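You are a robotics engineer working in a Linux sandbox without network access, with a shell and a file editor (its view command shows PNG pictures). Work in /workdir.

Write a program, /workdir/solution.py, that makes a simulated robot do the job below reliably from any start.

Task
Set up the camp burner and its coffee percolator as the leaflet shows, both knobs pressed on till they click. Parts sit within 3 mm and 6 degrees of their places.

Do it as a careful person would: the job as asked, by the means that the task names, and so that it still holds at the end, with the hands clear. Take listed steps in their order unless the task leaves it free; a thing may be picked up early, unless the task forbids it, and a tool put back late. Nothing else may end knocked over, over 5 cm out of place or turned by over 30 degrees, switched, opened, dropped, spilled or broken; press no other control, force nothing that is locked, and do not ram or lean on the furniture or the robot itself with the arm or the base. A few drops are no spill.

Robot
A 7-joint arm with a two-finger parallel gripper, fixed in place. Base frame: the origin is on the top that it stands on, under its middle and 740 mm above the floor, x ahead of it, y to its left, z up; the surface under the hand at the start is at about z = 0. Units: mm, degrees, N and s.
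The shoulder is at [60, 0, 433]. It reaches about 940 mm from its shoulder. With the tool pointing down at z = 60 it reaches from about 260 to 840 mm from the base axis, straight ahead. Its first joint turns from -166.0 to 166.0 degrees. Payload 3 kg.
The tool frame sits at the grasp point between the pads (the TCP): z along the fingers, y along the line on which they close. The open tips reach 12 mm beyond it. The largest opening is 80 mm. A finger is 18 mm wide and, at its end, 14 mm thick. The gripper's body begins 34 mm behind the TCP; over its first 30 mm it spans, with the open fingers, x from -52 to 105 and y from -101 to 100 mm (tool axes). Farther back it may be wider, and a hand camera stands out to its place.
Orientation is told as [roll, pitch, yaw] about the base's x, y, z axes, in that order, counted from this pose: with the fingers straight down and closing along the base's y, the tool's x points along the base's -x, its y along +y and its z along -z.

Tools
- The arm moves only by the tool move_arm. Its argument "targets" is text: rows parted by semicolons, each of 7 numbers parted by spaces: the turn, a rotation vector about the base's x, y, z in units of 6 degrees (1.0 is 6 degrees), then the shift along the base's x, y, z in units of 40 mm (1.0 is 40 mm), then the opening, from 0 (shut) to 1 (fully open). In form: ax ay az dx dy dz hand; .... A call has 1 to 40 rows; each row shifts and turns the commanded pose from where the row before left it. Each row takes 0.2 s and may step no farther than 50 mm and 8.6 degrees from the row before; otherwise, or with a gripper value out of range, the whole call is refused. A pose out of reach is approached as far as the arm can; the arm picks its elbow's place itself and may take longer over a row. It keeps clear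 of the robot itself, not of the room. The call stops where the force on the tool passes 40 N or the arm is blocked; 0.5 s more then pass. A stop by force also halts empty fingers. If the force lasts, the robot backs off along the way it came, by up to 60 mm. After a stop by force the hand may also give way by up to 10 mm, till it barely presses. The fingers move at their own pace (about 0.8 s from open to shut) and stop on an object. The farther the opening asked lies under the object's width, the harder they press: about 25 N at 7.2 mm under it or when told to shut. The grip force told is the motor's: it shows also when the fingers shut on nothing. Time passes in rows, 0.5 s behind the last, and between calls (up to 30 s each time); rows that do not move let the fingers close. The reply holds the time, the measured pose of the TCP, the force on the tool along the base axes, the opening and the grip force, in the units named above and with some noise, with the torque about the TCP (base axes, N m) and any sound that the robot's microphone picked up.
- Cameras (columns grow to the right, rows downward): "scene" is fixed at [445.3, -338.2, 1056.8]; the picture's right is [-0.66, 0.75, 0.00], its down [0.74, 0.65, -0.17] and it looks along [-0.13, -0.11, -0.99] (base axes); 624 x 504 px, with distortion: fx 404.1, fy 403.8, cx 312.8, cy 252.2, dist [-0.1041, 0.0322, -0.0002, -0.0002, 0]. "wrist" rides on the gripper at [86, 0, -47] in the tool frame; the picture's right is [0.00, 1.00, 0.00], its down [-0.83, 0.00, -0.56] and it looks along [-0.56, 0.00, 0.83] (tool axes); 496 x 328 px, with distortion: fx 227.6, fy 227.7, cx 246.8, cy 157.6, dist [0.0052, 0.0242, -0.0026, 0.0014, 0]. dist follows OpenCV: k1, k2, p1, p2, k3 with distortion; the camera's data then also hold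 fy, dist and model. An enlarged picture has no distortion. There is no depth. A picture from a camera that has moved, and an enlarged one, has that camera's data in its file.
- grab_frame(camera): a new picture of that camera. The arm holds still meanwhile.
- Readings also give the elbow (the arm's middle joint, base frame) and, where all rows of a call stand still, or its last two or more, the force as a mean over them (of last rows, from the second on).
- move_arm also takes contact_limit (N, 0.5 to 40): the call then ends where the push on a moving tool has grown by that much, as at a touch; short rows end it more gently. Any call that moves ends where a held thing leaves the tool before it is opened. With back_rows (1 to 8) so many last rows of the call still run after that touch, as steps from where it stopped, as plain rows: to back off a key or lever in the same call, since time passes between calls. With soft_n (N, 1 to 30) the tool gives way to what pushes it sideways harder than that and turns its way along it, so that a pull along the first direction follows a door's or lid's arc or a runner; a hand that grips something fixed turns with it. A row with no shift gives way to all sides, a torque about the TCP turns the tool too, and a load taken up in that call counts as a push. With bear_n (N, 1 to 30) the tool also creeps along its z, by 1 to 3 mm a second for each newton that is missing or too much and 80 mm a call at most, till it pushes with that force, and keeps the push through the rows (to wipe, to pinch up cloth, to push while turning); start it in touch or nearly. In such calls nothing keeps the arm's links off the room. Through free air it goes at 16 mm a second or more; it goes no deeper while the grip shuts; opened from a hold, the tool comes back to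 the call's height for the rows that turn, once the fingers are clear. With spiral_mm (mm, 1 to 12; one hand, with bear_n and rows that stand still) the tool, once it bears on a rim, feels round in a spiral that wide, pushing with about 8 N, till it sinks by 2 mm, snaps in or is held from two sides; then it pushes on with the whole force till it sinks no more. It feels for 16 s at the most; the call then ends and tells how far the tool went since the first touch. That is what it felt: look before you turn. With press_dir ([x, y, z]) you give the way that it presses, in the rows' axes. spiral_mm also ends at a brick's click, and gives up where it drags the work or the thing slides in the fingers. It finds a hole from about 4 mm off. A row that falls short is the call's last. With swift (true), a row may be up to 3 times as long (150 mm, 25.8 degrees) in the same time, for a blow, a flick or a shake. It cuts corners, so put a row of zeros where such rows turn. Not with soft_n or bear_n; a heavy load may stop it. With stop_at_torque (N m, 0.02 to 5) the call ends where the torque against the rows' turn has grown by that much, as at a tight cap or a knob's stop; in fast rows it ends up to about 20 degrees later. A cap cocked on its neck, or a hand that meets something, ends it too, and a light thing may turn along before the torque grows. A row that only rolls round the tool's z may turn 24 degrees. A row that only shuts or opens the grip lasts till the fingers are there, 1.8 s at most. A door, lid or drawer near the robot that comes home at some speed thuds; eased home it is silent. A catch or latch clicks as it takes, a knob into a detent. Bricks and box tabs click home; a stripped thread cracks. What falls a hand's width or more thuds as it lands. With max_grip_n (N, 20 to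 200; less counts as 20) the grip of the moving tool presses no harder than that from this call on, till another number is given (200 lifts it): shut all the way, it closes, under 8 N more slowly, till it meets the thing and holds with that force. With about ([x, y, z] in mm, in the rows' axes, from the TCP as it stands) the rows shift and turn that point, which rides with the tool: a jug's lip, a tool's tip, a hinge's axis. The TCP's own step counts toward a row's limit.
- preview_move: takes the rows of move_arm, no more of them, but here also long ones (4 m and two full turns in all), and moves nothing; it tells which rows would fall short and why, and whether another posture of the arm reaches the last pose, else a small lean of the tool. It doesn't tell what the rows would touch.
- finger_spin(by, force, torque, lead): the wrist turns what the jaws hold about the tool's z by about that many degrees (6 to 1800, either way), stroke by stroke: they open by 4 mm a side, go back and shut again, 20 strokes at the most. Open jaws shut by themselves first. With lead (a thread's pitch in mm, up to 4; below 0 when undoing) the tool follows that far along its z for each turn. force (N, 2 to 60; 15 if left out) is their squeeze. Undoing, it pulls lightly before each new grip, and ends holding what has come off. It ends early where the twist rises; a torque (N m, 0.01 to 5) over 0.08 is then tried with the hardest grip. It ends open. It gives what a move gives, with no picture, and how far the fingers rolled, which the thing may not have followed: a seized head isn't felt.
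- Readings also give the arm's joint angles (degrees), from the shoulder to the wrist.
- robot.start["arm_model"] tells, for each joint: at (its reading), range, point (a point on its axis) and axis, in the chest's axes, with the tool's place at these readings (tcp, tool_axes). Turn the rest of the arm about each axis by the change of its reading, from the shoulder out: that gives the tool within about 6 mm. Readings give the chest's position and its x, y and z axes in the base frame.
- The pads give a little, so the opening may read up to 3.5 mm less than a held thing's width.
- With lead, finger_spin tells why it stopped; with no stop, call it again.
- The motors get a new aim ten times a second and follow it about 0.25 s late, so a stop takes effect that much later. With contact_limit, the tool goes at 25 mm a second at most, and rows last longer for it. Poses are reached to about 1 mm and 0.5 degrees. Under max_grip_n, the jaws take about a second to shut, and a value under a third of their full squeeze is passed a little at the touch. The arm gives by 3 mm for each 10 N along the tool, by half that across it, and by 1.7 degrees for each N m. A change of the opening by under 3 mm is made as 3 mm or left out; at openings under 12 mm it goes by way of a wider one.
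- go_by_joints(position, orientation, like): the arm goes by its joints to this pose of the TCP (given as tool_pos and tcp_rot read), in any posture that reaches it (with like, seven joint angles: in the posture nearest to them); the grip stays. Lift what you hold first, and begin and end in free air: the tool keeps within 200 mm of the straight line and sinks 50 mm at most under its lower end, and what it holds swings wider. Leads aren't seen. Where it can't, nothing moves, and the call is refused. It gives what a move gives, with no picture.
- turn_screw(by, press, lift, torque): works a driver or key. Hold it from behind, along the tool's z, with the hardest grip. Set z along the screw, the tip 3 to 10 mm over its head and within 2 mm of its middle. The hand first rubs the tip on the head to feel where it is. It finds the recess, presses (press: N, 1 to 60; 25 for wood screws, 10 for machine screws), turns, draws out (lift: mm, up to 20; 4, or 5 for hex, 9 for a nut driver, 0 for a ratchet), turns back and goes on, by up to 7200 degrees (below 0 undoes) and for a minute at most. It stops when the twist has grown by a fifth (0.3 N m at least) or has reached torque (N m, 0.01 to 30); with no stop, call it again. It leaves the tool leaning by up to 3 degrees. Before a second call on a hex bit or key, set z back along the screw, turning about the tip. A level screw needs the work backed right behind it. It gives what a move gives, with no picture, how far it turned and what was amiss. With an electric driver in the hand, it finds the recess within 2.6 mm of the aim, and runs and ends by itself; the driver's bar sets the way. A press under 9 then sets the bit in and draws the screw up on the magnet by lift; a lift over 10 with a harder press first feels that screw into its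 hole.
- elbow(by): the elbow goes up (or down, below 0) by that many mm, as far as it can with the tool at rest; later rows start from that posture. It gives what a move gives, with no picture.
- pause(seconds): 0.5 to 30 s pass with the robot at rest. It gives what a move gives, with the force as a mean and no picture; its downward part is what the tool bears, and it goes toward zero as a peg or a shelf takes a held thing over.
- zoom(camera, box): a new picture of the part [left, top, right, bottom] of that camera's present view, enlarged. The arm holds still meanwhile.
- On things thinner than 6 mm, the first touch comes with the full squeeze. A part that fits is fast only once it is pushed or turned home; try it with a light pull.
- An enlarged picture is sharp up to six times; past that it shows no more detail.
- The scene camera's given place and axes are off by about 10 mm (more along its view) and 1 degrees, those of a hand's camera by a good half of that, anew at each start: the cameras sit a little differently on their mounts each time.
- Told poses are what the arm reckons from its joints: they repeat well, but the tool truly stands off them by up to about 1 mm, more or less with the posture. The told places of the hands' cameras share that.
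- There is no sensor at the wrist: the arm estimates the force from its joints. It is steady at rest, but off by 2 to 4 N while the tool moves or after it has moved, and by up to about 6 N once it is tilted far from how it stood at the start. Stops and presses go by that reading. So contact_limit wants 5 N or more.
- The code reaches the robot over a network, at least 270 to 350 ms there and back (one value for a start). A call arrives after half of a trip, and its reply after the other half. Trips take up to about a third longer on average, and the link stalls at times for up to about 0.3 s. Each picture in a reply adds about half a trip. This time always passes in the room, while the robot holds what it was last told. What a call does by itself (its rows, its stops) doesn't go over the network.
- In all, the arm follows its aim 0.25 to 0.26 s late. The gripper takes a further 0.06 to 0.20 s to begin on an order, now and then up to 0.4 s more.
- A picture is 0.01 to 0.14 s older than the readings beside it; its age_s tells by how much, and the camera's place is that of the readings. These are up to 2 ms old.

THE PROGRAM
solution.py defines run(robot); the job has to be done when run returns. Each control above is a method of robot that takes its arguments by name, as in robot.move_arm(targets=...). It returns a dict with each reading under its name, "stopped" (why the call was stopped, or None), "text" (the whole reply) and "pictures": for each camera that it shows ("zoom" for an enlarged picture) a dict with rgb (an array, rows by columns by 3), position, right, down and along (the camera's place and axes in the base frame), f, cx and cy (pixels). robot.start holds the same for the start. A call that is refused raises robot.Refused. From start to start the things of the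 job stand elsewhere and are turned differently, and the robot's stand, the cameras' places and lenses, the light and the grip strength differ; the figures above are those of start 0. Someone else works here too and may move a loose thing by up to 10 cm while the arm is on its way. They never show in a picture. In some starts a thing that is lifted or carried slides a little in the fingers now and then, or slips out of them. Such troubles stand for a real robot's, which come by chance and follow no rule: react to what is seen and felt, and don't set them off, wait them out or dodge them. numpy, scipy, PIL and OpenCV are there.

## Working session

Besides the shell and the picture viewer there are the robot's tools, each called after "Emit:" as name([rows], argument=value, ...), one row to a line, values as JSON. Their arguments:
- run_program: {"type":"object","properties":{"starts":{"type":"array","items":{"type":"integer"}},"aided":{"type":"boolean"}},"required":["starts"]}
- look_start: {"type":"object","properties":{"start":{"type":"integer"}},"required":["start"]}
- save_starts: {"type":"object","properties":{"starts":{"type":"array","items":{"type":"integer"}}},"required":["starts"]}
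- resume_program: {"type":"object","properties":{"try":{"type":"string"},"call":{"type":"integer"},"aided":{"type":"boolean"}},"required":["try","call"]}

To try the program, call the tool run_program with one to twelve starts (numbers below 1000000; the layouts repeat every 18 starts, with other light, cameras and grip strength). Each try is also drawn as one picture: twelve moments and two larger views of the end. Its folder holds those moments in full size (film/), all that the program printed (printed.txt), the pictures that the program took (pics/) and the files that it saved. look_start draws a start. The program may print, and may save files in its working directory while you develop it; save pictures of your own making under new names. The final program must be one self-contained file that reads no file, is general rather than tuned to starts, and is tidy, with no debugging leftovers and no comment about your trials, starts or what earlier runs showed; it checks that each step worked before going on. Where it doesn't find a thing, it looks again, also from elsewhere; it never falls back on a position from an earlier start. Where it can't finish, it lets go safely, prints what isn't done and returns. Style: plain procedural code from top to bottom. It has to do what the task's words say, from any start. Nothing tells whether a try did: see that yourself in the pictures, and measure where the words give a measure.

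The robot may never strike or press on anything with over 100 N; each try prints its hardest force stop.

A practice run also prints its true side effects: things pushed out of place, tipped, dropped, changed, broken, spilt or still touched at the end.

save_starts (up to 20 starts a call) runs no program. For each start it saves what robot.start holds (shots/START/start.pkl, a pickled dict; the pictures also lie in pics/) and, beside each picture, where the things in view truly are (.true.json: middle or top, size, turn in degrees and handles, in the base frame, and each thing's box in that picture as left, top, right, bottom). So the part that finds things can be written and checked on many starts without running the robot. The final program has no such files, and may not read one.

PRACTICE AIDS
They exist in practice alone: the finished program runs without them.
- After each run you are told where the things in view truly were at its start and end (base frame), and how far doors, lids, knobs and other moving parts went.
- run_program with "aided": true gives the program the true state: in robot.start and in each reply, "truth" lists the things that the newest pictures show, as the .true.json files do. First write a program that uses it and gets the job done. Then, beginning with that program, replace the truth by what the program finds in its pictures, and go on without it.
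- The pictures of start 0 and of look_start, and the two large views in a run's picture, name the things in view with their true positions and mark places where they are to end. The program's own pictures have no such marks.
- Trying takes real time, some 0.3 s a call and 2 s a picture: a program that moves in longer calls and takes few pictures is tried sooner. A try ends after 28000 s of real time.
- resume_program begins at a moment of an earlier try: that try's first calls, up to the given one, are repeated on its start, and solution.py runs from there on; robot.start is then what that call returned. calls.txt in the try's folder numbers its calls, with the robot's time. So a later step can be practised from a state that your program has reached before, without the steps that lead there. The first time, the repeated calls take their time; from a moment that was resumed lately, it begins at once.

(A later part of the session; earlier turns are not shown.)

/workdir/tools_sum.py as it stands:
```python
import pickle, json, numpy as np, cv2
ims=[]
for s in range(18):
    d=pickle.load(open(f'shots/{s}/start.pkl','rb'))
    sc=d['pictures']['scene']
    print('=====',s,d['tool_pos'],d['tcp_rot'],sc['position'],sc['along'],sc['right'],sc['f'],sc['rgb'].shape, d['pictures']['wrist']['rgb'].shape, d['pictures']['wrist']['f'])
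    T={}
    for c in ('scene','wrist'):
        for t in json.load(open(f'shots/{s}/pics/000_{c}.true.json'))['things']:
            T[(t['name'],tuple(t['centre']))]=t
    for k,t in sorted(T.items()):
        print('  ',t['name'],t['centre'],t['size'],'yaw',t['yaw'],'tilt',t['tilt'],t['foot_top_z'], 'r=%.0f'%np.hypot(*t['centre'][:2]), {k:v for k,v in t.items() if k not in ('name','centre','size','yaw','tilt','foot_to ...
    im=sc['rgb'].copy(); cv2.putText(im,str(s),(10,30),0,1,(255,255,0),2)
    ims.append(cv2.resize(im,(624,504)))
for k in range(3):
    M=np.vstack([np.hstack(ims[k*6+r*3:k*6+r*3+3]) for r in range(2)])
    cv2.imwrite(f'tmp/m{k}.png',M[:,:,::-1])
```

```bash
cd /workdir; sed -i "s/t\['size'\]/t.get('size')/; s/t\['yaw'\]/t.get('yaw')/; s/t\['tilt'\]/t.get('tilt')/; s/t\['foot_top_z'\]/t.get('foot_top_z')/" tools_sum.py; python3 tools_sum.py > tmp/sum.txt; grep ===== tmp/sum.txt; grep -v ===== tmp/sum.txt | sed 's/\.0//g' | sort -s -k1,2 | awk '{$1=$1};1' | cut -c1-110
```

```text
===== 0 [-104.7, -425.4, 272.1] [0.0, 0.0, -0.1] [ 445.3 -338.2 1056.8] [-0.1285 -0.1143 -0.9851] [-0.6646  0.7472  0.    ] 404.1 (504, 624, 3) (328, 496, 3) 227.6
===== 1 [484.6, 21.3, 295.2] [0.0, 0.0, 0.1] [ 835.   114.2 1016.5] [-0.271  -0.0144 -0.9625] [-0.053   0.9986  0.    ] 418.2 (504, 624, 3) (328, 496, 3) 227.6
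===== 2 [535.6, -45.4, 268.0] [0.0, 0.0, -0.1] [ 330.2 -489.2 1011.5] [ 0.1689  0.1532 -0.9737] [ 0.672  -0.7405  0.    ] 457.7 (504, 624, 3) (328, 496, 3) 227.6
===== 3 [32.6, -429.9, 269.1] [0.0, 0.0, 0.0] [ 507.8 -439.7  998.7] [-0.3    -0.0201 -0.9537] [-0.067   0.9978  0.    ] 497.7 (504, 624, 3) (328, 496, 3) 227.6
===== 4 [479.3, -118.6, 265.3] [0.0, -0.1, -0.1] [ 668.7  159.1 1364.6] [-0.149  -0.234  -0.9608] [-0.8434  0.5372  0.    ] 601.1 (504, 624, 3) (328, 496, 3) 227.6
===== 5 [446.0, -191.0, 325.3] [-0.1, 0.0, 0.1] [ 481.4 -494.6 1109.3] [-0.1696  0.0655 -0.9833] [0.3604 0.9328 0.    ] 512.1 (504, 624, 3) (328, 496, 3) 227.6
===== 6 [210.6, -441.4, 353.5] [0.0, 0.0, -0.1] [ 613.  -506.8 1053.2] [-0.0897  0.1828 -0.979 ] [0.8978 0.4405 0.    ] 414.3 (504, 624, 3) (328, 496, 3) 227.6
===== 7 [481.6, 61.1, 298.0] [0.0, 0.0, -0.1] [ 819.9  177.9 1420.1] [-0.2771 -0.1875 -0.9424] [-0.5605  0.8281  0.    ] 601.1 (504, 624, 3) (328, 496, 3) 227.6
===== 8 [185.0, -418.0, 294.6] [0.0, -0.1, 0.0] [ 639.4 -473.  1389.5] [-0.3022  0.0314 -0.9527] [0.1032 0.9947 0.    ] 601.1 (504, 624, 3) (328, 496, 3) 227.6
===== 9 [256.8, -441.5, 304.6] [0.0, 0.0, 0.0] [ 485.8 -524.6 1056.9] [-0.1747  0.0895 -0.9805] [0.4559 0.89   0.    ] 473.7 (504, 624, 3) (328, 496, 3) 227.6
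===== 10 [185.3, -427.1, 327.6] [0.1, 0.1, 0.0] [434.9 250.  744. ] [-0.1718 -0.7005 -0.6927] [-0.9712  0.2382  0.    ] 534.2 (504, 624, 3) (328, 496, 3) 227.6
===== 11 [-124.5, -427.9, 321.9] [0.0, 0.0, 0.0] [ 436.6 -507.1 1054.3] [-0.176   0.123  -0.9767] [0.573  0.8196 0.    ] 465.3 (504, 624, 3) (328, 496, 3) 227.6
===== 12 [317.2, -311.6, 331.7] [0.0, 0.0, 0.0] [ 299.  -790.1 1019.1] [-0.1173  0.2226 -0.9678] [0.8847 0.4662 0.    ] 467.3 (504, 624, 3) (328, 496, 3) 227.6
===== 13 [471.4, 116.4, 294.5] [0.0, -0.1, 0.0] [ 501.6 -450.9 1088.3] [ 0.0436  0.1194 -0.9919] [ 0.9392 -0.3434  0.    ] 476.7 (504, 624, 3) (328, 496, 3) 227.6
===== 14 [469.7, -220.4, 272.9] [-0.1, -0.1, 0.2] [ 863.6 -563.  1312.8] [-0.2514  0.1916 -0.9487] [0.606  0.7955 0.    ] 601.1 (504, 624, 3) (328, 496, 3) 227.6
===== 15 [352.6, -367.8, 334.4] [0.0, 0.0, 0.0] [7.3610e+02 3.0000e-01 1.0195e+03] [-0.2196 -0.0736 -0.9728] [-0.3176  0.9482  0.    ] 421.4 (504, 624, 3) (328, 496, 3) 227.6
===== 16 [222.9, -361.8, 334.6] [0.0, -0.1, -0.1] [ 461.1 -642.8 1025.5] [-0.2045  0.1727 -0.9635] [0.6452 0.764  0.    ] 452.9 (504, 624, 3) (328, 496, 3) 227.6
===== 17 [87.4, -453.1, 295.3] [0.0, 0.0, 0.0] [ -71.3 -768.   981.2] [ 0.2777  0.1858 -0.9425] [ 0.5561 -0.8311  0.    ] 483.2 (504, 624, 3) (328, 496, 3) 227.6
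burner board [325, 33, 12] [230, 270, 23] yaw 45 tilt 0 [0, 23] r=327
burner board [222, -222, 12] [230, 270, 23] yaw 0 tilt 0 [0, 23] r=314
burner board [178, -703, 12] [230, 270, 23] yaw 90 tilt 0 [0, 23] r=725
burner board [632, -385, 12] [230, 270, 23] yaw 130 tilt 0 [0, 23] r=740
burner board [243, -220, 12] [230, 270, 23] yaw 0 tilt 0 [0, 23] r=328
burner board [172, -704, 12] [230, 270, 23] yaw 87 tilt 0 [0, 23] r=725
burner board [220, -707, 12] [230, 270, 23] yaw 90 tilt 0 [0, 23] r=740
burner board [217, -714, 12] [230, 270, 23] yaw 87 tilt 0 [0, 23] r=746
burner board [18, -328, 12] [230, 270, 23] yaw -47 tilt 0 [0, 23] r=328
burner board [231, -209, 12] [230, 270, 23] yaw -3 tilt 0 [0, 23] r=312
burner board [16, -327, 12] [230, 270, 23] yaw -45 tilt 0 [0, 23] r=327
burner cap [216, -722, 16] [50, 50, 16] yaw 163 tilt 0 [8, 24] r=754
burner cap [177, 63, 16] [50, 50, 16] yaw 60 tilt 0 [8, 24] r=188
burner cap [209, -366, 13] [50, 50, 16] yaw -39 tilt 21 [-7, 33] r=421
burner cap [139, -809, 16] [50, 50, 16] yaw 72 tilt 0 [8, 24] r=821
burner cap [725, -388, 16] [50, 50, 16] yaw 148 tilt 0 [8, 24] r=822
burner cap [76, -818, 13] [50, 50, 16] yaw 15 tilt 21 [-5, 31] r=822
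burner cap [156, -205, 16] [50, 50, 16] yaw -4 tilt 0 [8, 24] r=258
burner cap [671, -169, 13] [50, 50, 16] yaw 121 tilt 23 [-7, 33] r=692
burner cap [24, -798, 13] [50, 50, 16] yaw -47 tilt 22 [-8, 33] r=798
burner cap [75, -800, 13] [50, 50, 16] yaw -27 tilt 21 [-7, 32] r=804
burner cap [197, -732, 16] [50, 50, 16] yaw -72 tilt 0 [8, 24] r=758
burner cap [46, -743, 16] [50, 50, 16] yaw 61 tilt 0 [8, 24] r=744
burner cap [-131, -339, 16] [50, 50, 16] yaw -62 tilt 0 [8, 24] r=363
burner cap [164, -224, 16] [50, 50, 16] yaw -76 tilt 0 [8, 24] r=278
burner cap [140, -198, 16] [50, 50, 16] yaw -125 tilt 0 [8, 24] r=242
burner cap [568, -296, 16] [50, 50, 16] yaw -79 tilt 0 [8, 24] r=640
burner cap [159, -788, 16] [50, 50, 16] yaw -109 tilt 0 [8, 24] r=804
burner cap [-29, -308, 16] [50, 50, 16] yaw 177 tilt 0 [8, 24] r=309
burner head [93, -807, 21] [48, 48, 26] yaw 120 tilt 0 [8, 34] r=812
burner head [484, -18, 13] [48, 48, 26] yaw -148 tilt 0 [0, 26] r=484
burner head [200, -123, 21] [48, 48, 26] yaw 91 tilt 0 [8, 34] r=235
burner head [269, -722, 23] [48, 48, 26] yaw 90 tilt 0 [10, 36] r=770
burner head [681, -468, 21] [48, 48, 26] yaw 89 tilt 0 [8, 34] r=826
burner head [353, -752, 21] [48, 48, 26] yaw 133 tilt 0 [8, 34] r=831
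burner head [223, -310, 23] [48, 48, 26] yaw 0 tilt 0 [10, 36] r=382
burner head [701, -440, 21] [48, 48, 26] yaw 61 tilt 0 [8, 34] r=828
burner head [290, -583, 13] [48, 48, 26] yaw -171 tilt 0 [0, 26] r=651
burner head [123, -719, 21] [48, 48, 26] yaw 3 tilt 0 [8, 34] r=729
burner head [341, -737, 22] [48, 48, 26] yaw 147 tilt 4 [6, 37] r=812
burner head [74, -640, 21] [48, 48, 26] yaw 128 tilt 0 [8, 34] r=644
burner head [109, -308, 21] [48, 48, 26] yaw 135 tilt 0 [8, 34] r=327
burner head [175, -314, 22] [48, 48, 26] yaw -123 tilt 6 [6, 38] r=359
burner head [206, -298, 23] [48, 48, 26] yaw -3 tilt 0 [10, 36] r=362
burner head [801, -302, 21] [48, 48, 26] yaw 124 tilt 0 [8, 34] r=856
burner head [118, -641, 21] [48, 48, 26] yaw 50 tilt 0 [8, 34] r=652
burner head [-62, -377, 23] [48, 48, 26] yaw -45 tilt 0 [10, 36] r=382
camp burner [177, -487, 24] [144, 180, 48] yaw 84 tilt 0 [0, 48] r=518
camp burner [506, 157, 24] [144, 180, 48] yaw 41 tilt 0 [0, 48] r=530
camp burner [459, -204, 24] [144, 180, 48] yaw 4 tilt 0 [0, 48] r=502
camp burner [142, -489, 24] [144, 180, 48] yaw 95 tilt 0 [0, 48] r=509
camp burner [455, -215, 24] [144, 180, 48] yaw 131 tilt 0 [0, 48] r=503
camp burner [214, -485, 24] [144, 180, 48] yaw 84 tilt 0 [0, 48] r=530
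camp burner [454, -203, 24] [144, 180, 48] yaw 0 tilt 0 [0, 48] r=497
camp burner [483, -184, 24] [144, 180, 48] yaw 133 tilt 0 [0, 48] r=517
camp burner [145, -485, 24] [144, 180, 48] yaw 90 tilt 0 [0, 48] r=506
camp burner [199, -480, 24] [144, 180, 48] yaw 88 tilt 0 [0, 48] r=520
camp burner [189, -497, 24] [144, 180, 48] yaw 91 tilt 0 [0, 48] r=532
camp burner [150, -481, 24] [144, 180, 48] yaw 93 tilt 0 [0, 48] r=504
camp burner [162, -493, 24] [144, 180, 48] yaw -50 tilt 0 [0, 48] r=519
camp burner [479, -178, 24] [144, 180, 48] yaw -179 tilt 0 [0, 48] r=511
camp burner [461, -215, 24] [144, 180, 48] yaw 6 tilt 0 [0, 48] r=509
camp burner [487, -193, 24] [144, 180, 48] yaw 130 tilt 0 [0, 48] r=524
camp burner [145, -485, 24] [144, 180, 48] yaw 90 tilt 0 [0, 48] r=506
camp burner [158, -499, 24] [144, 180, 48] yaw -57 tilt 0 [0, 48] r=523
coffee basket [165, -156, 27] [70, 70, 38] yaw 90 tilt 0 [8, 46] r=227
coffee basket [715, 416, 27] [70, 70, 38] yaw 38 tilt 0 [8, 46] r=827
coffee basket [790, -223, 27] [70, 70, 38] yaw 3 tilt 0 [8, 46] r=821
coffee basket [187, -163, 27] [70, 70, 38] yaw 88 tilt 0 [8, 46] r=248
coffee basket [227, 6, 27] [70, 70, 38] yaw 135 tilt 0 [8, 46] r=227
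coffee basket [281, -84, 23] [70, 70, 38] yaw -65 tilt 7 [-1, 48] r=293
coffee basket [801, -204, 27] [70, 70, 38] yaw -2 tilt 0 [8, 46] r=827
coffee basket [262, 42, 27] [70, 70, 38] yaw 135 tilt 0 [8, 46] r=265
coffee basket [177, -156, 27] [70, 70, 38] yaw 89 tilt 0 [8, 46] r=236
coffee basket [215, -156, 27] [70, 70, 38] yaw 90 tilt 0 [8, 46] r=266
coffee basket [212, -166, 27] [70, 70, 38] yaw 82 tilt 0 [8, 46] r=269
coffee basket [165, -156, 27] [70, 70, 38] yaw 90 tilt 0 [8, 46] r=227
coffee basket [420, -717, 27] [70, 70, 38] yaw -43 tilt 0 [8, 46] r=831
coffee basket [794, -215, 27] [70, 70, 38] yaw 0 tilt 0 [8, 46] r=823
coffee basket [795, -214, 27] [70, 70, 38] yaw -4 tilt 0 [8, 46] r=823
coffee basket [237, 22, 27] [70, 70, 38] yaw 136 tilt 0 [8, 46] r=238
coffee basket [165, -156, 27] [70, 70, 38] yaw 90 tilt 0 [8, 46] r=227
coffee basket [409, -713, 27] [70, 70, 38] yaw -45 tilt 0 [8, 46] r=822
coffee pot [100, -293, 68] [146, 96, 120] yaw 120 tilt 0 [8, 128] r=310
coffee pot board [170, -248, 4] [260, 270, 8] yaw 90 tilt 0 [0, 8] r=301
coffee pot [461, 356, 66] [146, 96, 120] yaw 46 tilt 7 [-3, 136] r=582
coffee pot [650, -164, 68] [146, 96, 120] yaw 33 tilt 0 [8, 128] r=670
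coffee pot board [699, -232, 4] [260, 270, 8] yaw 3 tilt 0 [0, 8] r=736
coffee pot [116, -297, 68] [146, 96, 120] yaw 118 tilt 0 [8, 128] r=319
coffee pot board [188, -255, 4] [260, 270, 8] yaw 88 tilt 0 [0, 8] r=317
coffee pot [278, -137, 68] [146, 96, 120] yaw 165 tilt 0 [8, 128] r=310
coffee pot board [296, -55, 4] [260, 270, 8] yaw 135 tilt 0 [0, 8] r=301
coffee pot [136, -338, 68] [146, 96, 120] yaw -179 tilt 0 [8, 128] r=364
coffee pot board [220, -248, 4] [260, 270, 8] yaw 90 tilt 0 [0, 8] r=332
coffee pot [666, -134, 68] [146, 96, 120] yaw 28 tilt 0 [8, 128] r=679
coffee pot [313, -102, 68] [146, 96, 120] yaw 165 tilt 0 [8, 128] r=329
coffee pot board [331, -20, 4] [260, 270, 8] yaw 135 tilt 0 [0, 8] r=332
coffee pot [86, -325, 68] [146, 96, 120] yaw 156 tilt 0 [8, 128] r=336
coffee pot board [181, -248, 4] [260, 270, 8] yaw 89 tilt 0 [0, 8] r=307
coffee pot [150, -293, 68] [146, 96, 120] yaw 120 tilt 0 [8, 128] r=329
coffee pot board [220, -248, 4] [260, 270, 8] yaw 90 tilt 0 [0, 8] r=332
coffee pot [128, -293, 68] [146, 96, 120] yaw 112 tilt 0 [8, 128] r=320
coffee pot board [204, -258, 4] [260, 270, 8] yaw 82 tilt 0 [0, 8] r=329
coffee pot [100, -293, 68] [146, 96, 120] yaw 120 tilt 0 [8, 128] r=310
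coffee pot [364, -576, 68] [146, 96, 120] yaw -13 tilt 0 [8, 128] r=681
coffee pot [656, -150, 68] [146, 96, 120] yaw 30 tilt 0 [8, 128] r=673
coffee pot [663, -139, 68] [146, 96, 120] yaw 26 tilt 0 [8, 128] r=677
coffee pot board [703, -213, 4] [260, 270, 8] yaw -4 tilt 0 [0, 8] r=735
coffee pot [289, -121, 68] [146, 96, 120] yaw 166 tilt 0 [8, 128] r=313
coffee pot [42, -337, 68] [146, 96, 120] yaw 175 tilt 0 [8, 128] r=340
coffee pot board [170, -248, 4] [260, 270, 8] yaw 90 tilt 0 [0, 8] r=301
coffee pot [358, -570, 68] [146, 96, 120] yaw -15 tilt 0 [8, 128] r=673
coffee pot board [341, -652, 4] [260, 270, 8] yaw -45 tilt 0 [0, 8] r=736
gas knob [115, -623, 16] [28, 28, 16] yaw -137 tilt 0 [8, 24] r=634
gas knob [146, -147, 16] [28, 28, 16] yaw -107 tilt 0 [8, 24] r=207
gas knob [228, -806, 16] [28, 28, 16] yaw 59 tilt 0 [8, 24] r=838
gas knob [737, -307, 16] [28, 28, 16] yaw 30 tilt 0 [8, 24] r=798
gas knob [282, -600, 16] [28, 28, 16] yaw 98 tilt 0 [8, 24] r=663
gas knob [369, -352, 12] [28, 28, 16] yaw 105 tilt 21 [-1, 26] r=510
gas knob [618, -437, 16] [28, 28, 16] yaw -37 tilt 0 [8, 24] r=757
gas knob [100, -806, 16] [28, 28, 16] yaw 17 tilt 0 [8, 24] r=812
gas knob [266, -799, 16] [28, 28, 16] yaw 69 tilt 0 [8, 24] r=842
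gas knob [180, -808, 16] [28, 28, 16] yaw -146 tilt 0 [8, 24] r=828
gas knob [288, -652, 16] [28, 28, 16] yaw -89 tilt 0 [8, 24] r=713
gas knob [-72, -305, 16] [28, 28, 16] yaw 172 tilt 0 [8, 24] r=313
gas knob [174, -89, 16] [28, 28, 16] yaw -45 tilt 0 [8, 24] r=195
gas knob [743, -410, 16] [28, 28, 16] yaw -129 tilt 0 [8, 24] r=849
gas knob [314, -690, 16] [28, 28, 16] yaw 4 tilt 0 [8, 24] r=758
gas knob [-72, -446, 12] [28, 28, 16] yaw 79 tilt 20 [-2, 27] r=452
lid knob [23, -785, 18] [36, 36, 26] yaw -96 tilt 20 [-1, 38] r=785
lid knob [277, -73, 18] [36, 36, 26] yaw 22 tilt 17 [-2, 37] r=286
lid knob [73, -701, 21] [36, 36, 26] yaw 134 tilt 0 [8, 34] r=705
lid knob [582, -515, 21] [36, 36, 26] yaw -9 tilt 0 [8, 34] r=777
lid knob [164, -661, 21] [36, 36, 26] yaw 32 tilt 0 [8, 34] r=681
lid knob [342, -169, 21] [36, 36, 26] yaw -106 tilt 0 [8, 34] r=381
lid knob [834, -325, 18] [36, 36, 26] yaw -112 tilt 18 [-2, 38] r=895
lid knob [188, -807, 21] [36, 36, 26] yaw 25 tilt 0 [8, 34] r=829
lid knob [221, -595, 21] [36, 36, 26] yaw -24 tilt 0 [8, 34] r=635
lid knob [117, -761, 21] [36, 36, 26] yaw -141 tilt 0 [8, 34] r=770
lid knob [223, -781, 21] [36, 36, 26] yaw 88 tilt 0 [8, 34] r=812
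lid knob [6, -191, 21] [36, 36, 26] yaw -35 tilt 0 [8, 34] r=191
lid knob [247, -152, 21] [36, 36, 26] yaw -76 tilt 0 [8, 34] r=290
lid knob [224, -163, 21] [36, 36, 26] yaw 33 tilt 0 [8, 34] r=277
lid knob [514, -361, 19] [36, 36, 26] yaw -149 tilt 22 [-1, 39] r=628
lid knob [218, -608, 21] [36, 36, 26] yaw 100 tilt 0 [8, 34] r=646
lid knob [90, -227, 21] [36, 36, 26] yaw -140 tilt 0 [8, 34] r=244
percolator leaflet [-132, -503, 133] [420, 193, 265] yaw 88 tilt 0 [0, 265] r=520
percolator leaflet [396, 88, 133] [420, 193, 265] yaw -1 tilt 0 [0, 265] r=406
percolator leaflet [-139, -576, 133] [420, 193, 265] yaw 80 tilt 0 [0, 265] r=593
percolator leaflet [184, -394, 133] [420, 193, 265] yaw 122 tilt 0 [0, 265] r=435
percolator leaflet [-149, -585, 133] [420, 193, 265] yaw 89 tilt 0 [0, 265] r=604
percolator leaflet [-119, -488, 133] [420, 193, 265] yaw 87 tilt 0 [0, 265] r=502
percolator leaflet [-124, -480, 133] [420, 193, 265] yaw 103 tilt 0 [0, 265] r=496
percolator leaflet [-139, -364, 133] [420, 193, 265] yaw 90 tilt 0 [0, 265] r=390
percolator leaflet [423, -266, 133] [420, 193, 265] yaw -34 tilt 0 [0, 265] r=500
percolator leaflet [508, 75, 133] [420, 193, 265] yaw 3 tilt 0 [0, 265] r=514
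percolator leaflet [505, 140, 133] [420, 193, 265] yaw 3 tilt 0 [0, 265] r=524
percolator leaflet [310, -471, 133] [420, 193, 265] yaw 130 tilt 0 [0, 265] r=564
pot lid [245, -308, 19] [90, 90, 22] yaw 90 tilt 0 [8, 30] r=394
pot lid [664, 234, 19] [90, 90, 22] yaw 111 tilt 0 [8, 30] r=704
pot lid [620, -345, 19] [90, 90, 22] yaw -40 tilt 0 [8, 30] r=710
pot lid [292, -329, 19] [90, 90, 22] yaw 124 tilt 0 [8, 30] r=440
pot lid [391, -45, 19] [90, 90, 22] yaw 135 tilt 0 [8, 30] r=394
pot lid [338, -316, 19] [90, 90, 22] yaw 173 tilt 0 [8, 30] r=463
pot lid [602, -303, 19] [90, 90, 22] yaw -88 tilt 0 [8, 30] r=674
pot lid [426, -9, 19] [90, 90, 22] yaw 135 tilt 0 [8, 30] r=426
pot lid [287, -315, 19] [90, 90, 22] yaw 117 tilt 0 [8, 30] r=426
pot lid [341, -315, 19] [90, 90, 22] yaw 141 tilt 0 [8, 30] r=464
pot lid [300, -334, 19] [90, 90, 22] yaw -152 tilt 0 [8, 30] r=449
pot lid [245, -308, 19] [90, 90, 22] yaw 90 tilt 0 [8, 30] r=394
pot lid [230, -653, 19] [90, 90, 22] yaw -142 tilt 0 [8, 30] r=692
pot lid [642, -295, 19] [90, 90, 22] yaw 0 tilt 0 [8, 30] r=707
pot lid [638, -283, 19] [90, 90, 22] yaw -4 tilt 0 [8, 30] r=698
pot lid [436, -2, 19] [90, 90, 22] yaw 94 tilt 0 [8, 30] r=436
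pot lid [249, -335, 19] [90, 90, 22] yaw 143 tilt 0 [8, 30] r=417
pot lid [200, -681, 19] [90, 90, 22] yaw -52 tilt 0 [8, 30] r=710
pot support [168, -651, 35] [31, 4, 54] yaw 90 tilt 0 [8, 62] r=672
pot support [218, -651, 35] [31, 4, 54] yaw 90 tilt 0 [8, 62] r=687
pot support [268, -651, 35] [31, 4, 54] yaw 90 tilt 0 [8, 62] r=704
pot support [366, 74, 35] [31, 4, 54] yaw 45 tilt 0 [8, 62] r=373
pot support [401, 39, 35] [31, 4, 54] yaw 45 tilt 0 [8, 62] r=403
pot support [437, 3, 35] [31, 4, 54] yaw 45 tilt 0 [8, 62] r=437
pot support [280, -321, 35] [31, 4, 54] yaw 0 tilt 0 [8, 62] r=426
pot support [280, -271, 35] [31, 4, 54] yaw 0 tilt 0 [8, 62] r=390
pot support [280, -221, 35] [31, 4, 54] yaw 0 tilt 0 [8, 62] r=357
pot support [178, -645, 35] [31, 4, 54] yaw 90 tilt 0 [8, 62] r=669
pot support [228, -645, 35] [31, 4, 54] yaw 90 tilt 0 [8, 62] r=684
pot support [278, -645, 35] [31, 4, 54] yaw 90 tilt 0 [8, 62] r=702
pot support [595, -341, 35] [31, 4, 54] yaw 130 tilt 0 [8, 62] r=686
pot support [633, -309, 35] [31, 4, 54] yaw 130 tilt 0 [8, 62] r=704
pot support [671, -277, 35] [31, 4, 54] yaw 130 tilt 0 [8, 62] r=726
pot support [220, -650, 35] [31, 4, 54] yaw 90 tilt 0 [8, 62] r=686
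pot support [270, -650, 35] [31, 4, 54] yaw 90 tilt 0 [8, 62] r=704
pot support [320, -650, 35] [31, 4, 54] yaw 90 tilt 0 [8, 62] r=724
pot support [300, -320, 35] [31, 4, 54] yaw 0 tilt 0 [8, 62] r=439
pot support [300, -270, 35] [31, 4, 54] yaw 0 tilt 0 [8, 62] r=404
pot support [300, -220, 35] [31, 4, 54] yaw 0 tilt 0 [8, 62] r=372
pot support [616, -313, 35] [31, 4, 54] yaw 135 tilt 0 [8, 62] r=691
pot support [652, -278, 35] [31, 4, 54] yaw 135 tilt 0 [8, 62] r=709
pot support [688, -243, 35] [31, 4, 54] yaw 135 tilt 0 [8, 62] r=730
pot support [175, -646, 35] [31, 4, 54] yaw 87 tilt 0 [8, 62] r=669
pot support [225, -649, 35] [31, 4, 54] yaw 87 tilt 0 [8, 62] r=687
pot support [275, -651, 35] [31, 4, 54] yaw 87 tilt 0 [8, 62] r=707
pot support [220, -650, 35] [31, 4, 54] yaw 90 tilt 0 [8, 62] r=686
pot support [270, -650, 35] [31, 4, 54] yaw 90 tilt 0 [8, 62] r=704
pot support [320, -650, 35] [31, 4, 54] yaw 90 tilt 0 [8, 62] r=724
pot support [220, -657, 35] [31, 4, 54] yaw 87 tilt 0 [8, 62] r=693
pot support [270, -659, 35] [31, 4, 54] yaw 87 tilt 0 [8, 62] r=712
pot support [320, -662, 35] [31, 4, 54] yaw 87 tilt 0 [8, 62] r=735
pot support [155, -653, 35] [31, 4, 54] yaw 98 tilt 0 [8, 62] r=671
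pot support [205, -646, 35] [31, 4, 54] yaw 98 tilt 0 [8, 62] r=678
pot support [255, -640, 35] [31, 4, 54] yaw 98 tilt 0 [8, 62] r=689
pot support [-16, -438, 35] [31, 4, 54] yaw -47 tilt 0 [8, 62] r=438
pot support [21, -404, 35] [31, 4, 54] yaw -47 tilt 0 [8, 62] r=405
pot support [57, -370, 35] [31, 4, 54] yaw -47 tilt 0 [8, 62] r=374
pot support [280, -337, 35] [31, 4, 54] yaw -8 tilt 0 [8, 62] r=438
pot support [287, -288, 35] [31, 4, 54] yaw -8 tilt 0 [8, 62] r=407
pot support [294, -238, 35] [31, 4, 54] yaw -8 tilt 0 [8, 62] r=378
pot support [283, -312, 35] [31, 4, 54] yaw -3 tilt 0 [8, 62] r=421
pot support [286, -262, 35] [31, 4, 54] yaw -3 tilt 0 [8, 62] r=388
pot support [637, -284, 35] [31, 4, 54] yaw 131 tilt 0 [8, 62] r=697
pot support [675, -251, 35] [31, 4, 54] yaw 131 tilt 0 [8, 62] r=720
pot support [713, -218, 35] [31, 4, 54] yaw 131 tilt 0 [8, 62] r=746
pot support [183, -657, 35] [31, 4, 54] yaw 89 tilt 0 [8, 62] r=682
pot support [233, -658, 35] [31, 4, 54] yaw 89 tilt 0 [8, 62] r=698
pot support [283, -659, 35] [31, 4, 54] yaw 89 tilt 0 [8, 62] r=717
pot support [-14, -439, 35] [31, 4, 54] yaw -45 tilt 0 [8, 62] r=439
pot support [22, -403, 35] [31, 4, 54] yaw -45 tilt 0 [8, 62] r=404
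pot support [57, -368, 35] [31, 4, 54] yaw -45 tilt 0 [8, 62] r=372
pump stem [35, -670, 68] [50, 50, 120] yaw 177 tilt 0 [8, 128] r=671
pump stem [320, 163, 68] [50, 50, 120] yaw 155 tilt 0 [8, 128] r=359
pump stem [287, -136, 68] [50, 50, 120] yaw 0 tilt 0 [8, 128] r=318
pump stem [93, -638, 68] [50, 50, 120] yaw 90 tilt 0 [8, 128] r=645
pump stem [462, -426, 64] [50, 50, 120] yaw 49 tilt 17 [-1, 130] r=628
pump stem [200, -737, 68] [50, 50, 120] yaw 58 tilt 0 [8, 128] r=764
pump stem [220, -59, 64] [50, 50, 120] yaw -84 tilt 12 [-1, 128] r=228
pump stem [550, -314, 68] [50, 50, 120] yaw 136 tilt 0 [8, 128] r=633
pump stem [162, -707, 68] [50, 50, 120] yaw -160 tilt 0 [8, 128] r=725
pump stem [94, -633, 68] [50, 50, 120] yaw -150 tilt 0 [8, 128] r=640
pump stem [136, -645, 68] [50, 50, 120] yaw 87 tilt 0 [8, 128] r=659
pump stem [158, -777, 68] [50, 50, 120] yaw 98 tilt 0 [8, 128] r=793
pump stem [56, -243, 68] [50, 50, 120] yaw 16 tilt 0 [8, 128] r=249
pump stem [324, -116, 68] [50, 50, 120] yaw -134 tilt 0 [8, 128] r=344
pump stem [578, -461, 64] [50, 50, 120] yaw -60 tilt 13 [-1, 129] r=739
pump stem [23, -808, 64] [50, 50, 120] yaw 157 tilt 16 [-2, 131] r=808
pump stem [128, -334, 68] [50, 50, 120] yaw 134 tilt 0 [8, 128] r=358
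spreader plate [298, -130, 14] [70, 70, 12] yaw 91 tilt 0 [8, 20] r=325
spreader plate [798, 362, 14] [70, 70, 12] yaw 114 tilt 0 [8, 20] r=876
spreader plate [800, -310, 14] [70, 70, 12] yaw -175 tilt 0 [8, 20] r=858
spreader plate [283, -199, 14] [70, 70, 12] yaw 88 tilt 0 [8, 20] r=346
spreader plate [260, 138, 10] [70, 70, 12] yaw -155 tilt 7 [-1, 21] r=294
spreader plate [370, -195, 11] [70, 70, 12] yaw 7 tilt 9 [-1, 23] r=418
spreader plate [824, -335, 14] [70, 70, 12] yaw -78 tilt 0 [8, 20] r=889
spreader plate [344, 165, 13] [70, 70, 12] yaw 57 tilt 12 [-1, 27] r=382
spreader plate [299, -139, 14] [70, 70, 12] yaw -3 tilt 0 [8, 20] r=330
spreader plate [311, -143, 14] [70, 70, 12] yaw -101 tilt 0 [8, 20] r=342
spreader plate [340, -165, 14] [70, 70, 12] yaw -7 tilt 0 [8, 20] r=378
spreader plate [272, -120, 14] [70, 70, 12] yaw 101 tilt 0 [8, 20] r=297
spreader plate [303, -758, 14] [70, 70, 12] yaw 12 tilt 0 [8, 20] r=816
spreader plate [803, -345, 14] [70, 70, 12] yaw -163 tilt 0 [8, 20] r=874
spreader plate [760, -327, 14] [70, 70, 12] yaw 153 tilt 0 [8, 20] r=827
spreader plate [315, 133, 14] [70, 70, 12] yaw -160 tilt 0 [8, 20] r=342
spreader plate [295, -162, 14] [70, 70, 12] yaw 148 tilt 0 [8, 20] r=337
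spreader plate [329, -788, 14] [70, 70, 12] yaw 71 tilt 0 [8, 20] r=854
yellow cloth [203, -185, 19] None yaw None tilt None None r=275 {'corners': [[214, -101, 8], [144, -153, 29], 
yellow cloth [13, -274, 19] None yaw None tilt None None r=274 {'corners': [[80, -223, 8], [-6, -210, 29], [-6
```

View /workdir/tmp/m0.png

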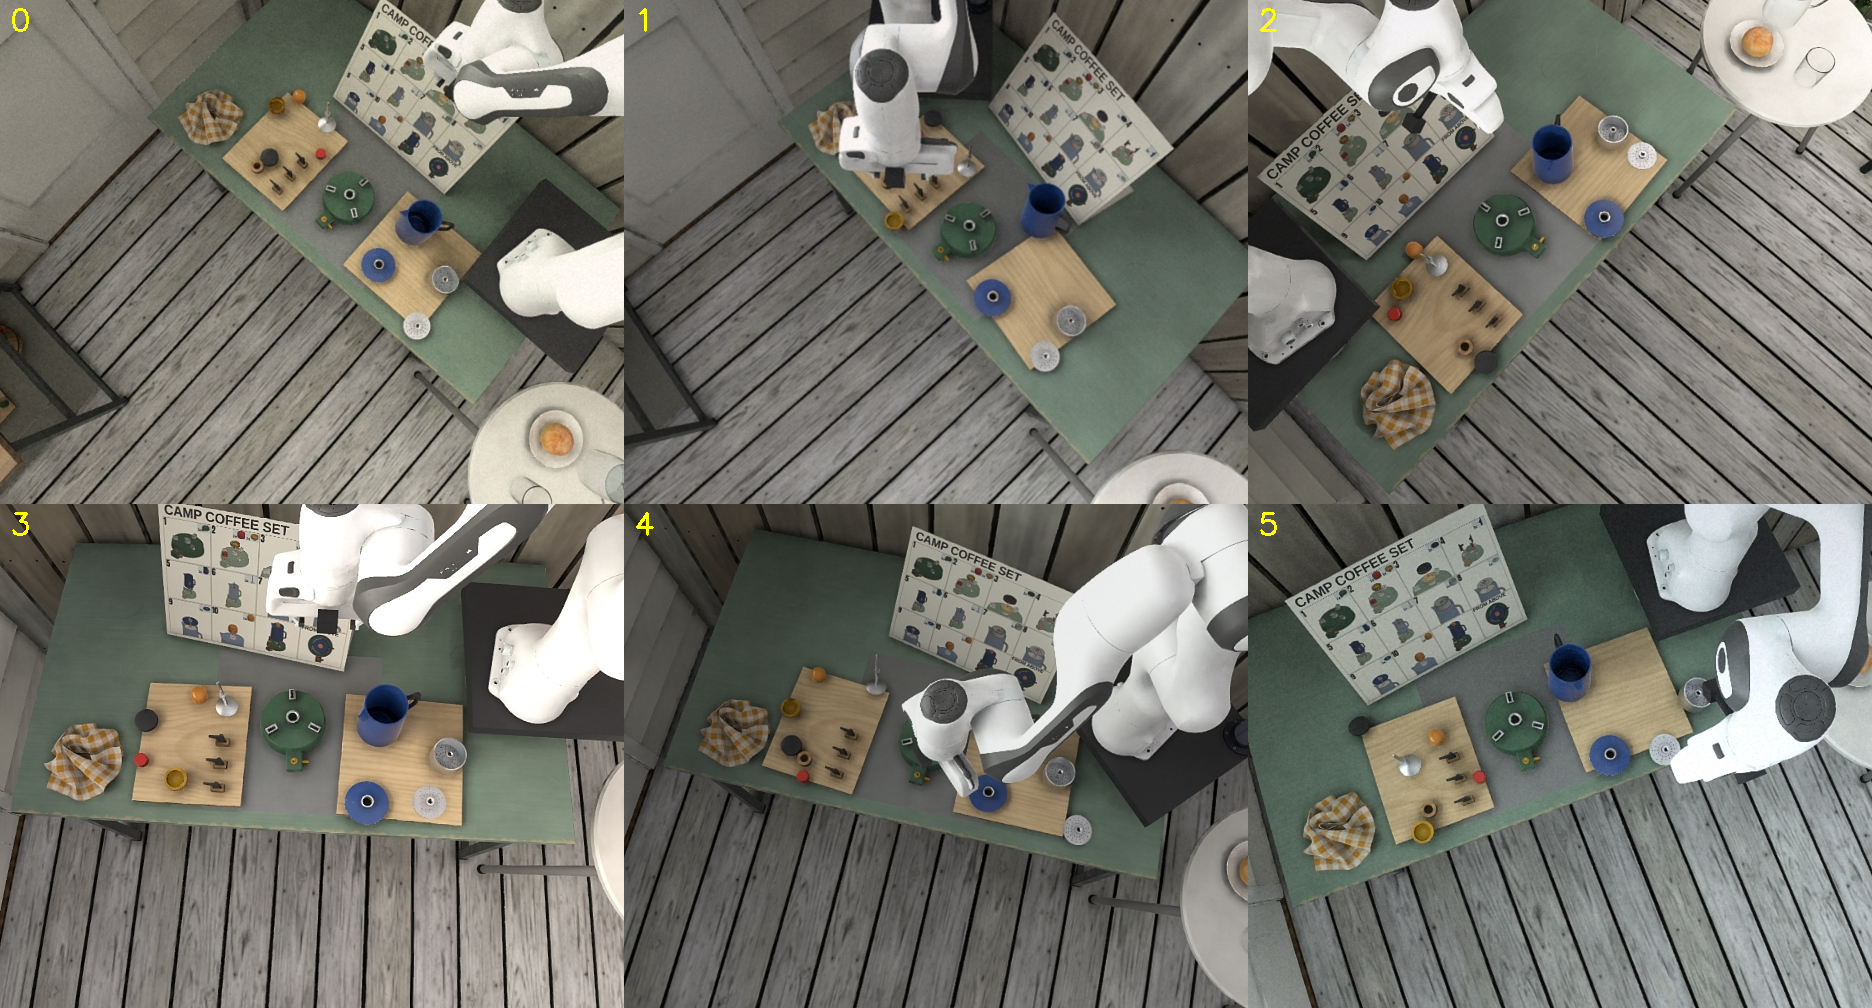

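View /workdir/tmp/m1.png

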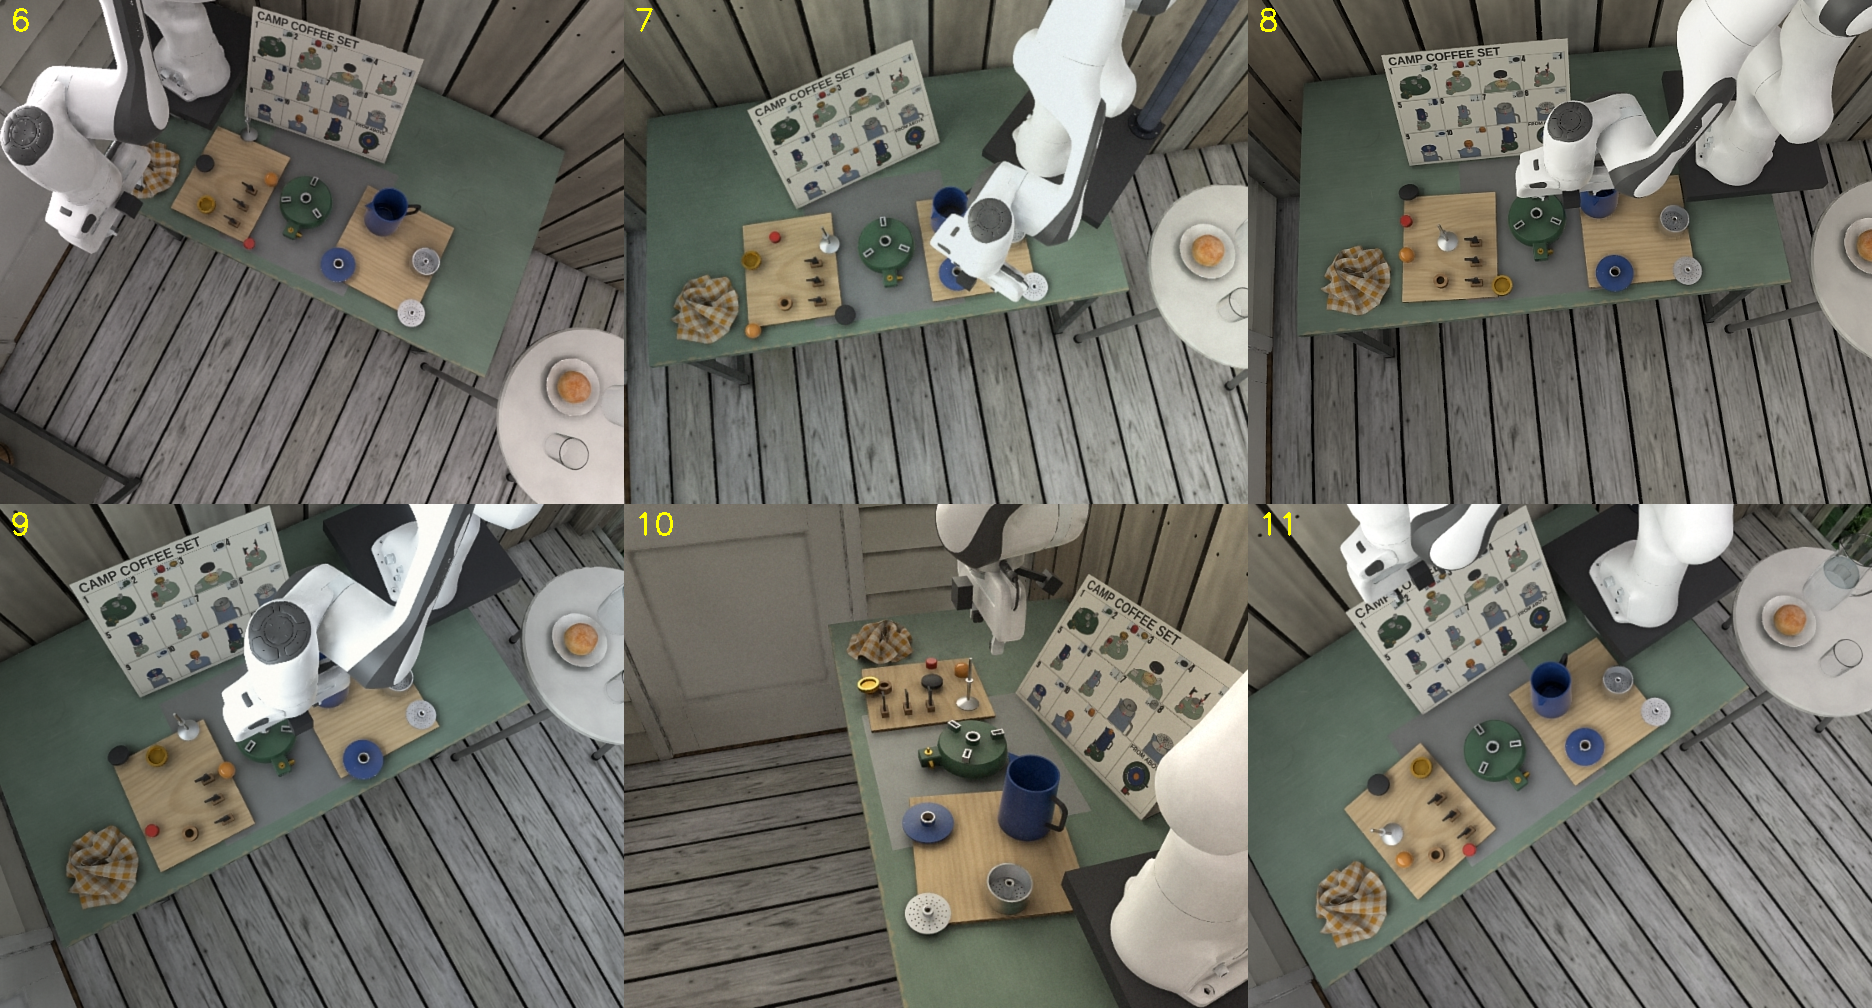

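View /workdir/tmp/m2.png

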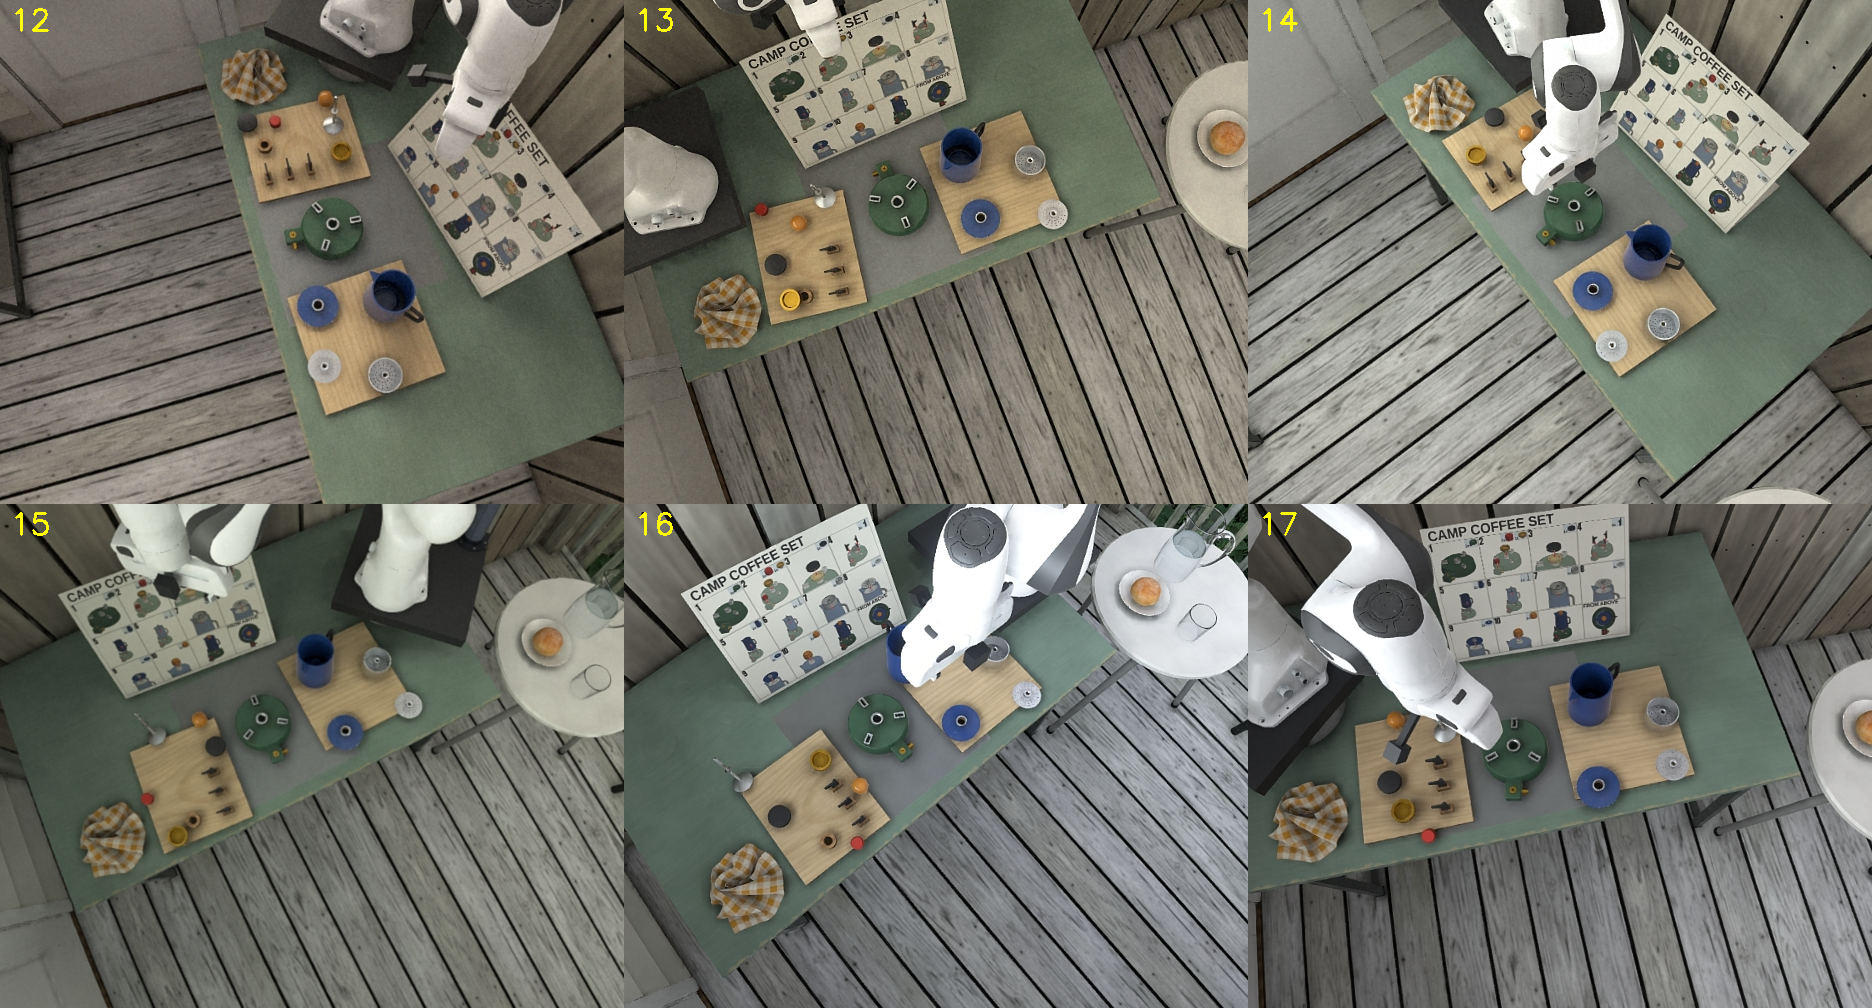

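```bash
cd /workdir; cat > solution.py <<'E'
import numpy as np, cv2
def run(robot):
    T={t['name']:t for t in robot.start['truth']}
    print(robot.start['truth'][:2])
    b=T['percolator leaflet']['box']; print(b)
    l,t,r,bt=125,40,320,210
    w=(r-l)/3;h=(bt-t)/3
    r0=robot.zoom(camera='scene',box=[l,t,r,bt])
    print({k:(v if k!='rgb' else v.shape) for k,v in r0['pictures']['zoom'].items()}); print(r0['text'])
    for box in ([120,70,220,150],[195,35,305,125],[140,120,240,210],[215,90,320,180],[110,205,235,330],[220,205,300,295]):
        r0=robot.zoom(camera='scene',box=box)
        print({k:(v if k!='rgb' else v.shape) for k,v in r0['pictures']['zoom'].items()}, r0.get('time'))
    r=robot.move_arm(targets='0 0 0 0 0 0.5 1')
    print(r)
E
```

```text
(no output)
```

Emit:
run_program(starts=[7], aided=true)

```text
start 7: the program crashed; ended at 0 s after 0 calls; force stops 0; side effects: none; picture: runs/003_start7/film.png
truly, at the start (base frame, mm): camp burner middle [483.0, -184.0, 24.0], turned 133.0 degrees; burner head middle [701.0, -440.0, 21.0], turned 61.0 degrees; burner cap middle [671.0, -169.0, 13.0], turned 121.0 degrees; pot support middle [688.0, -243.0, 35.0], turned 135.0 degrees; pot support middle [652.0, -278.0, 35.0], turned 135.0 degrees; pot support middle [616.0, -313.0, 35.0], turned 135.0 degrees; coffee pot middle [313.0, -102.0, 68.0], turned 165.0 degrees; pump stem middle [550.0, -314.0, 68.0], turned 136.0 degrees; coffee basket middle [262.0, 42.0, 27.0], turned 135.0 degrees; spreader plate middle [344.0, 165.0, 13.0], turned 57.0 degrees; pot lid middle [426.0, -9.0, 19.0], turned 135.0 degrees; gas knob middle [618.0, -437.0, 16.0], turned -37.0 degrees; lid knob middle [834.0, -325.0, 18.0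], turned -112.0 degrees; coffee pot board middle [331.0, -20.0, 4.0], turned 135.0 degrees
truly, at the end (base frame, mm): camp burner middle [483.0, -184.0, 24.0], turned 133.0 degrees; burner head middle [701.0, -440.0, 21.0], turned 61.0 degrees; burner cap middle [671.0, -169.0, 13.0], turned 121.0 degrees; pot support middle [688.0, -243.0, 35.0], turned 135.0 degrees; pot support middle [652.0, -278.0, 35.0], turned 135.0 degrees; pot support middle [616.0, -313.0, 35.0], turned 135.0 degrees; coffee pot middle [313.0, -102.0, 68.0], turned 165.0 degrees; pump stem middle [550.0, -314.0, 68.0], turned 136.0 degrees; coffee basket middle [262.0, 42.0, 27.0], turned 135.0 degrees; spreader plate middle [344.0, 165.0, 13.0], turned 57.0 degrees; pot lid middle [426.0, -9.0, 19.0], turned 135.0 degrees; gas knob middle [618.0, -437.0, 16.0], turned -37.0 degrees; lid knob middle [834.0, -325.0, 18.0], turned -112.0 degrees; coffee pot board middle [331.0, -20.0, 4.0], turned 135.0 degrees
[{'name': 'camp burner', 'centre': [483.0, -184.0, 24.0], 'size': [144.0, 180.0, 48.0], 'yaw': 133.0, 'tilt': 0, 'foot_top_z': [0.0, 48.0]}, {'name': 'burner head', 'centre': [701.0, -440.0, 21.0], 'size': [48.0, 48.0, 26.0], 'yaw': 61.0, 'tilt': 0, 'foot_top_z': [8.0, 34.0]}]
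Traceback (most recent call last):
  File "solution.py", line 5, in run
    b=T['percolator leaflet']['box']; print(b)
      ~^^^^^^^^^^^^^^^^^^^^^^
KeyError: 'percolator leaflet'
```

```bash
cd /workdir; sed -i "/b=T\['percolator/d" solution.py; sed -i "s/    print(r)$/    print({k:v for k,v in r.items() if k not in ('pictures','truth')}, list(r['pictures']))/" solution.py; cat solution.py
```

```text
import numpy as np, cv2
def run(robot):
    T={t['name']:t for t in robot.start['truth']}
    print(robot.start['truth'][:2])
    l,t,r,bt=125,40,320,210
    w=(r-l)/3;h=(bt-t)/3
    r0=robot.zoom(camera='scene',box=[l,t,r,bt])
    print({k:(v if k!='rgb' else v.shape) for k,v in r0['pictures']['zoom'].items()}); print(r0['text'])
    for box in ([120,70,220,150],[195,35,305,125],[140,120,240,210],[215,90,320,180],[110,205,235,330],[220,205,300,295]):
        r0=robot.zoom(camera='scene',box=box)
        print({k:(v if k!='rgb' else v.shape) for k,v in r0['pictures']['zoom'].items()}, r0.get('time'))
    r=robot.move_arm(targets='0 0 0 0 0 0.5 1')
    print({k:v for k,v in r.items() if k not in ('pictures','truth')}, list(r['pictures']))
```

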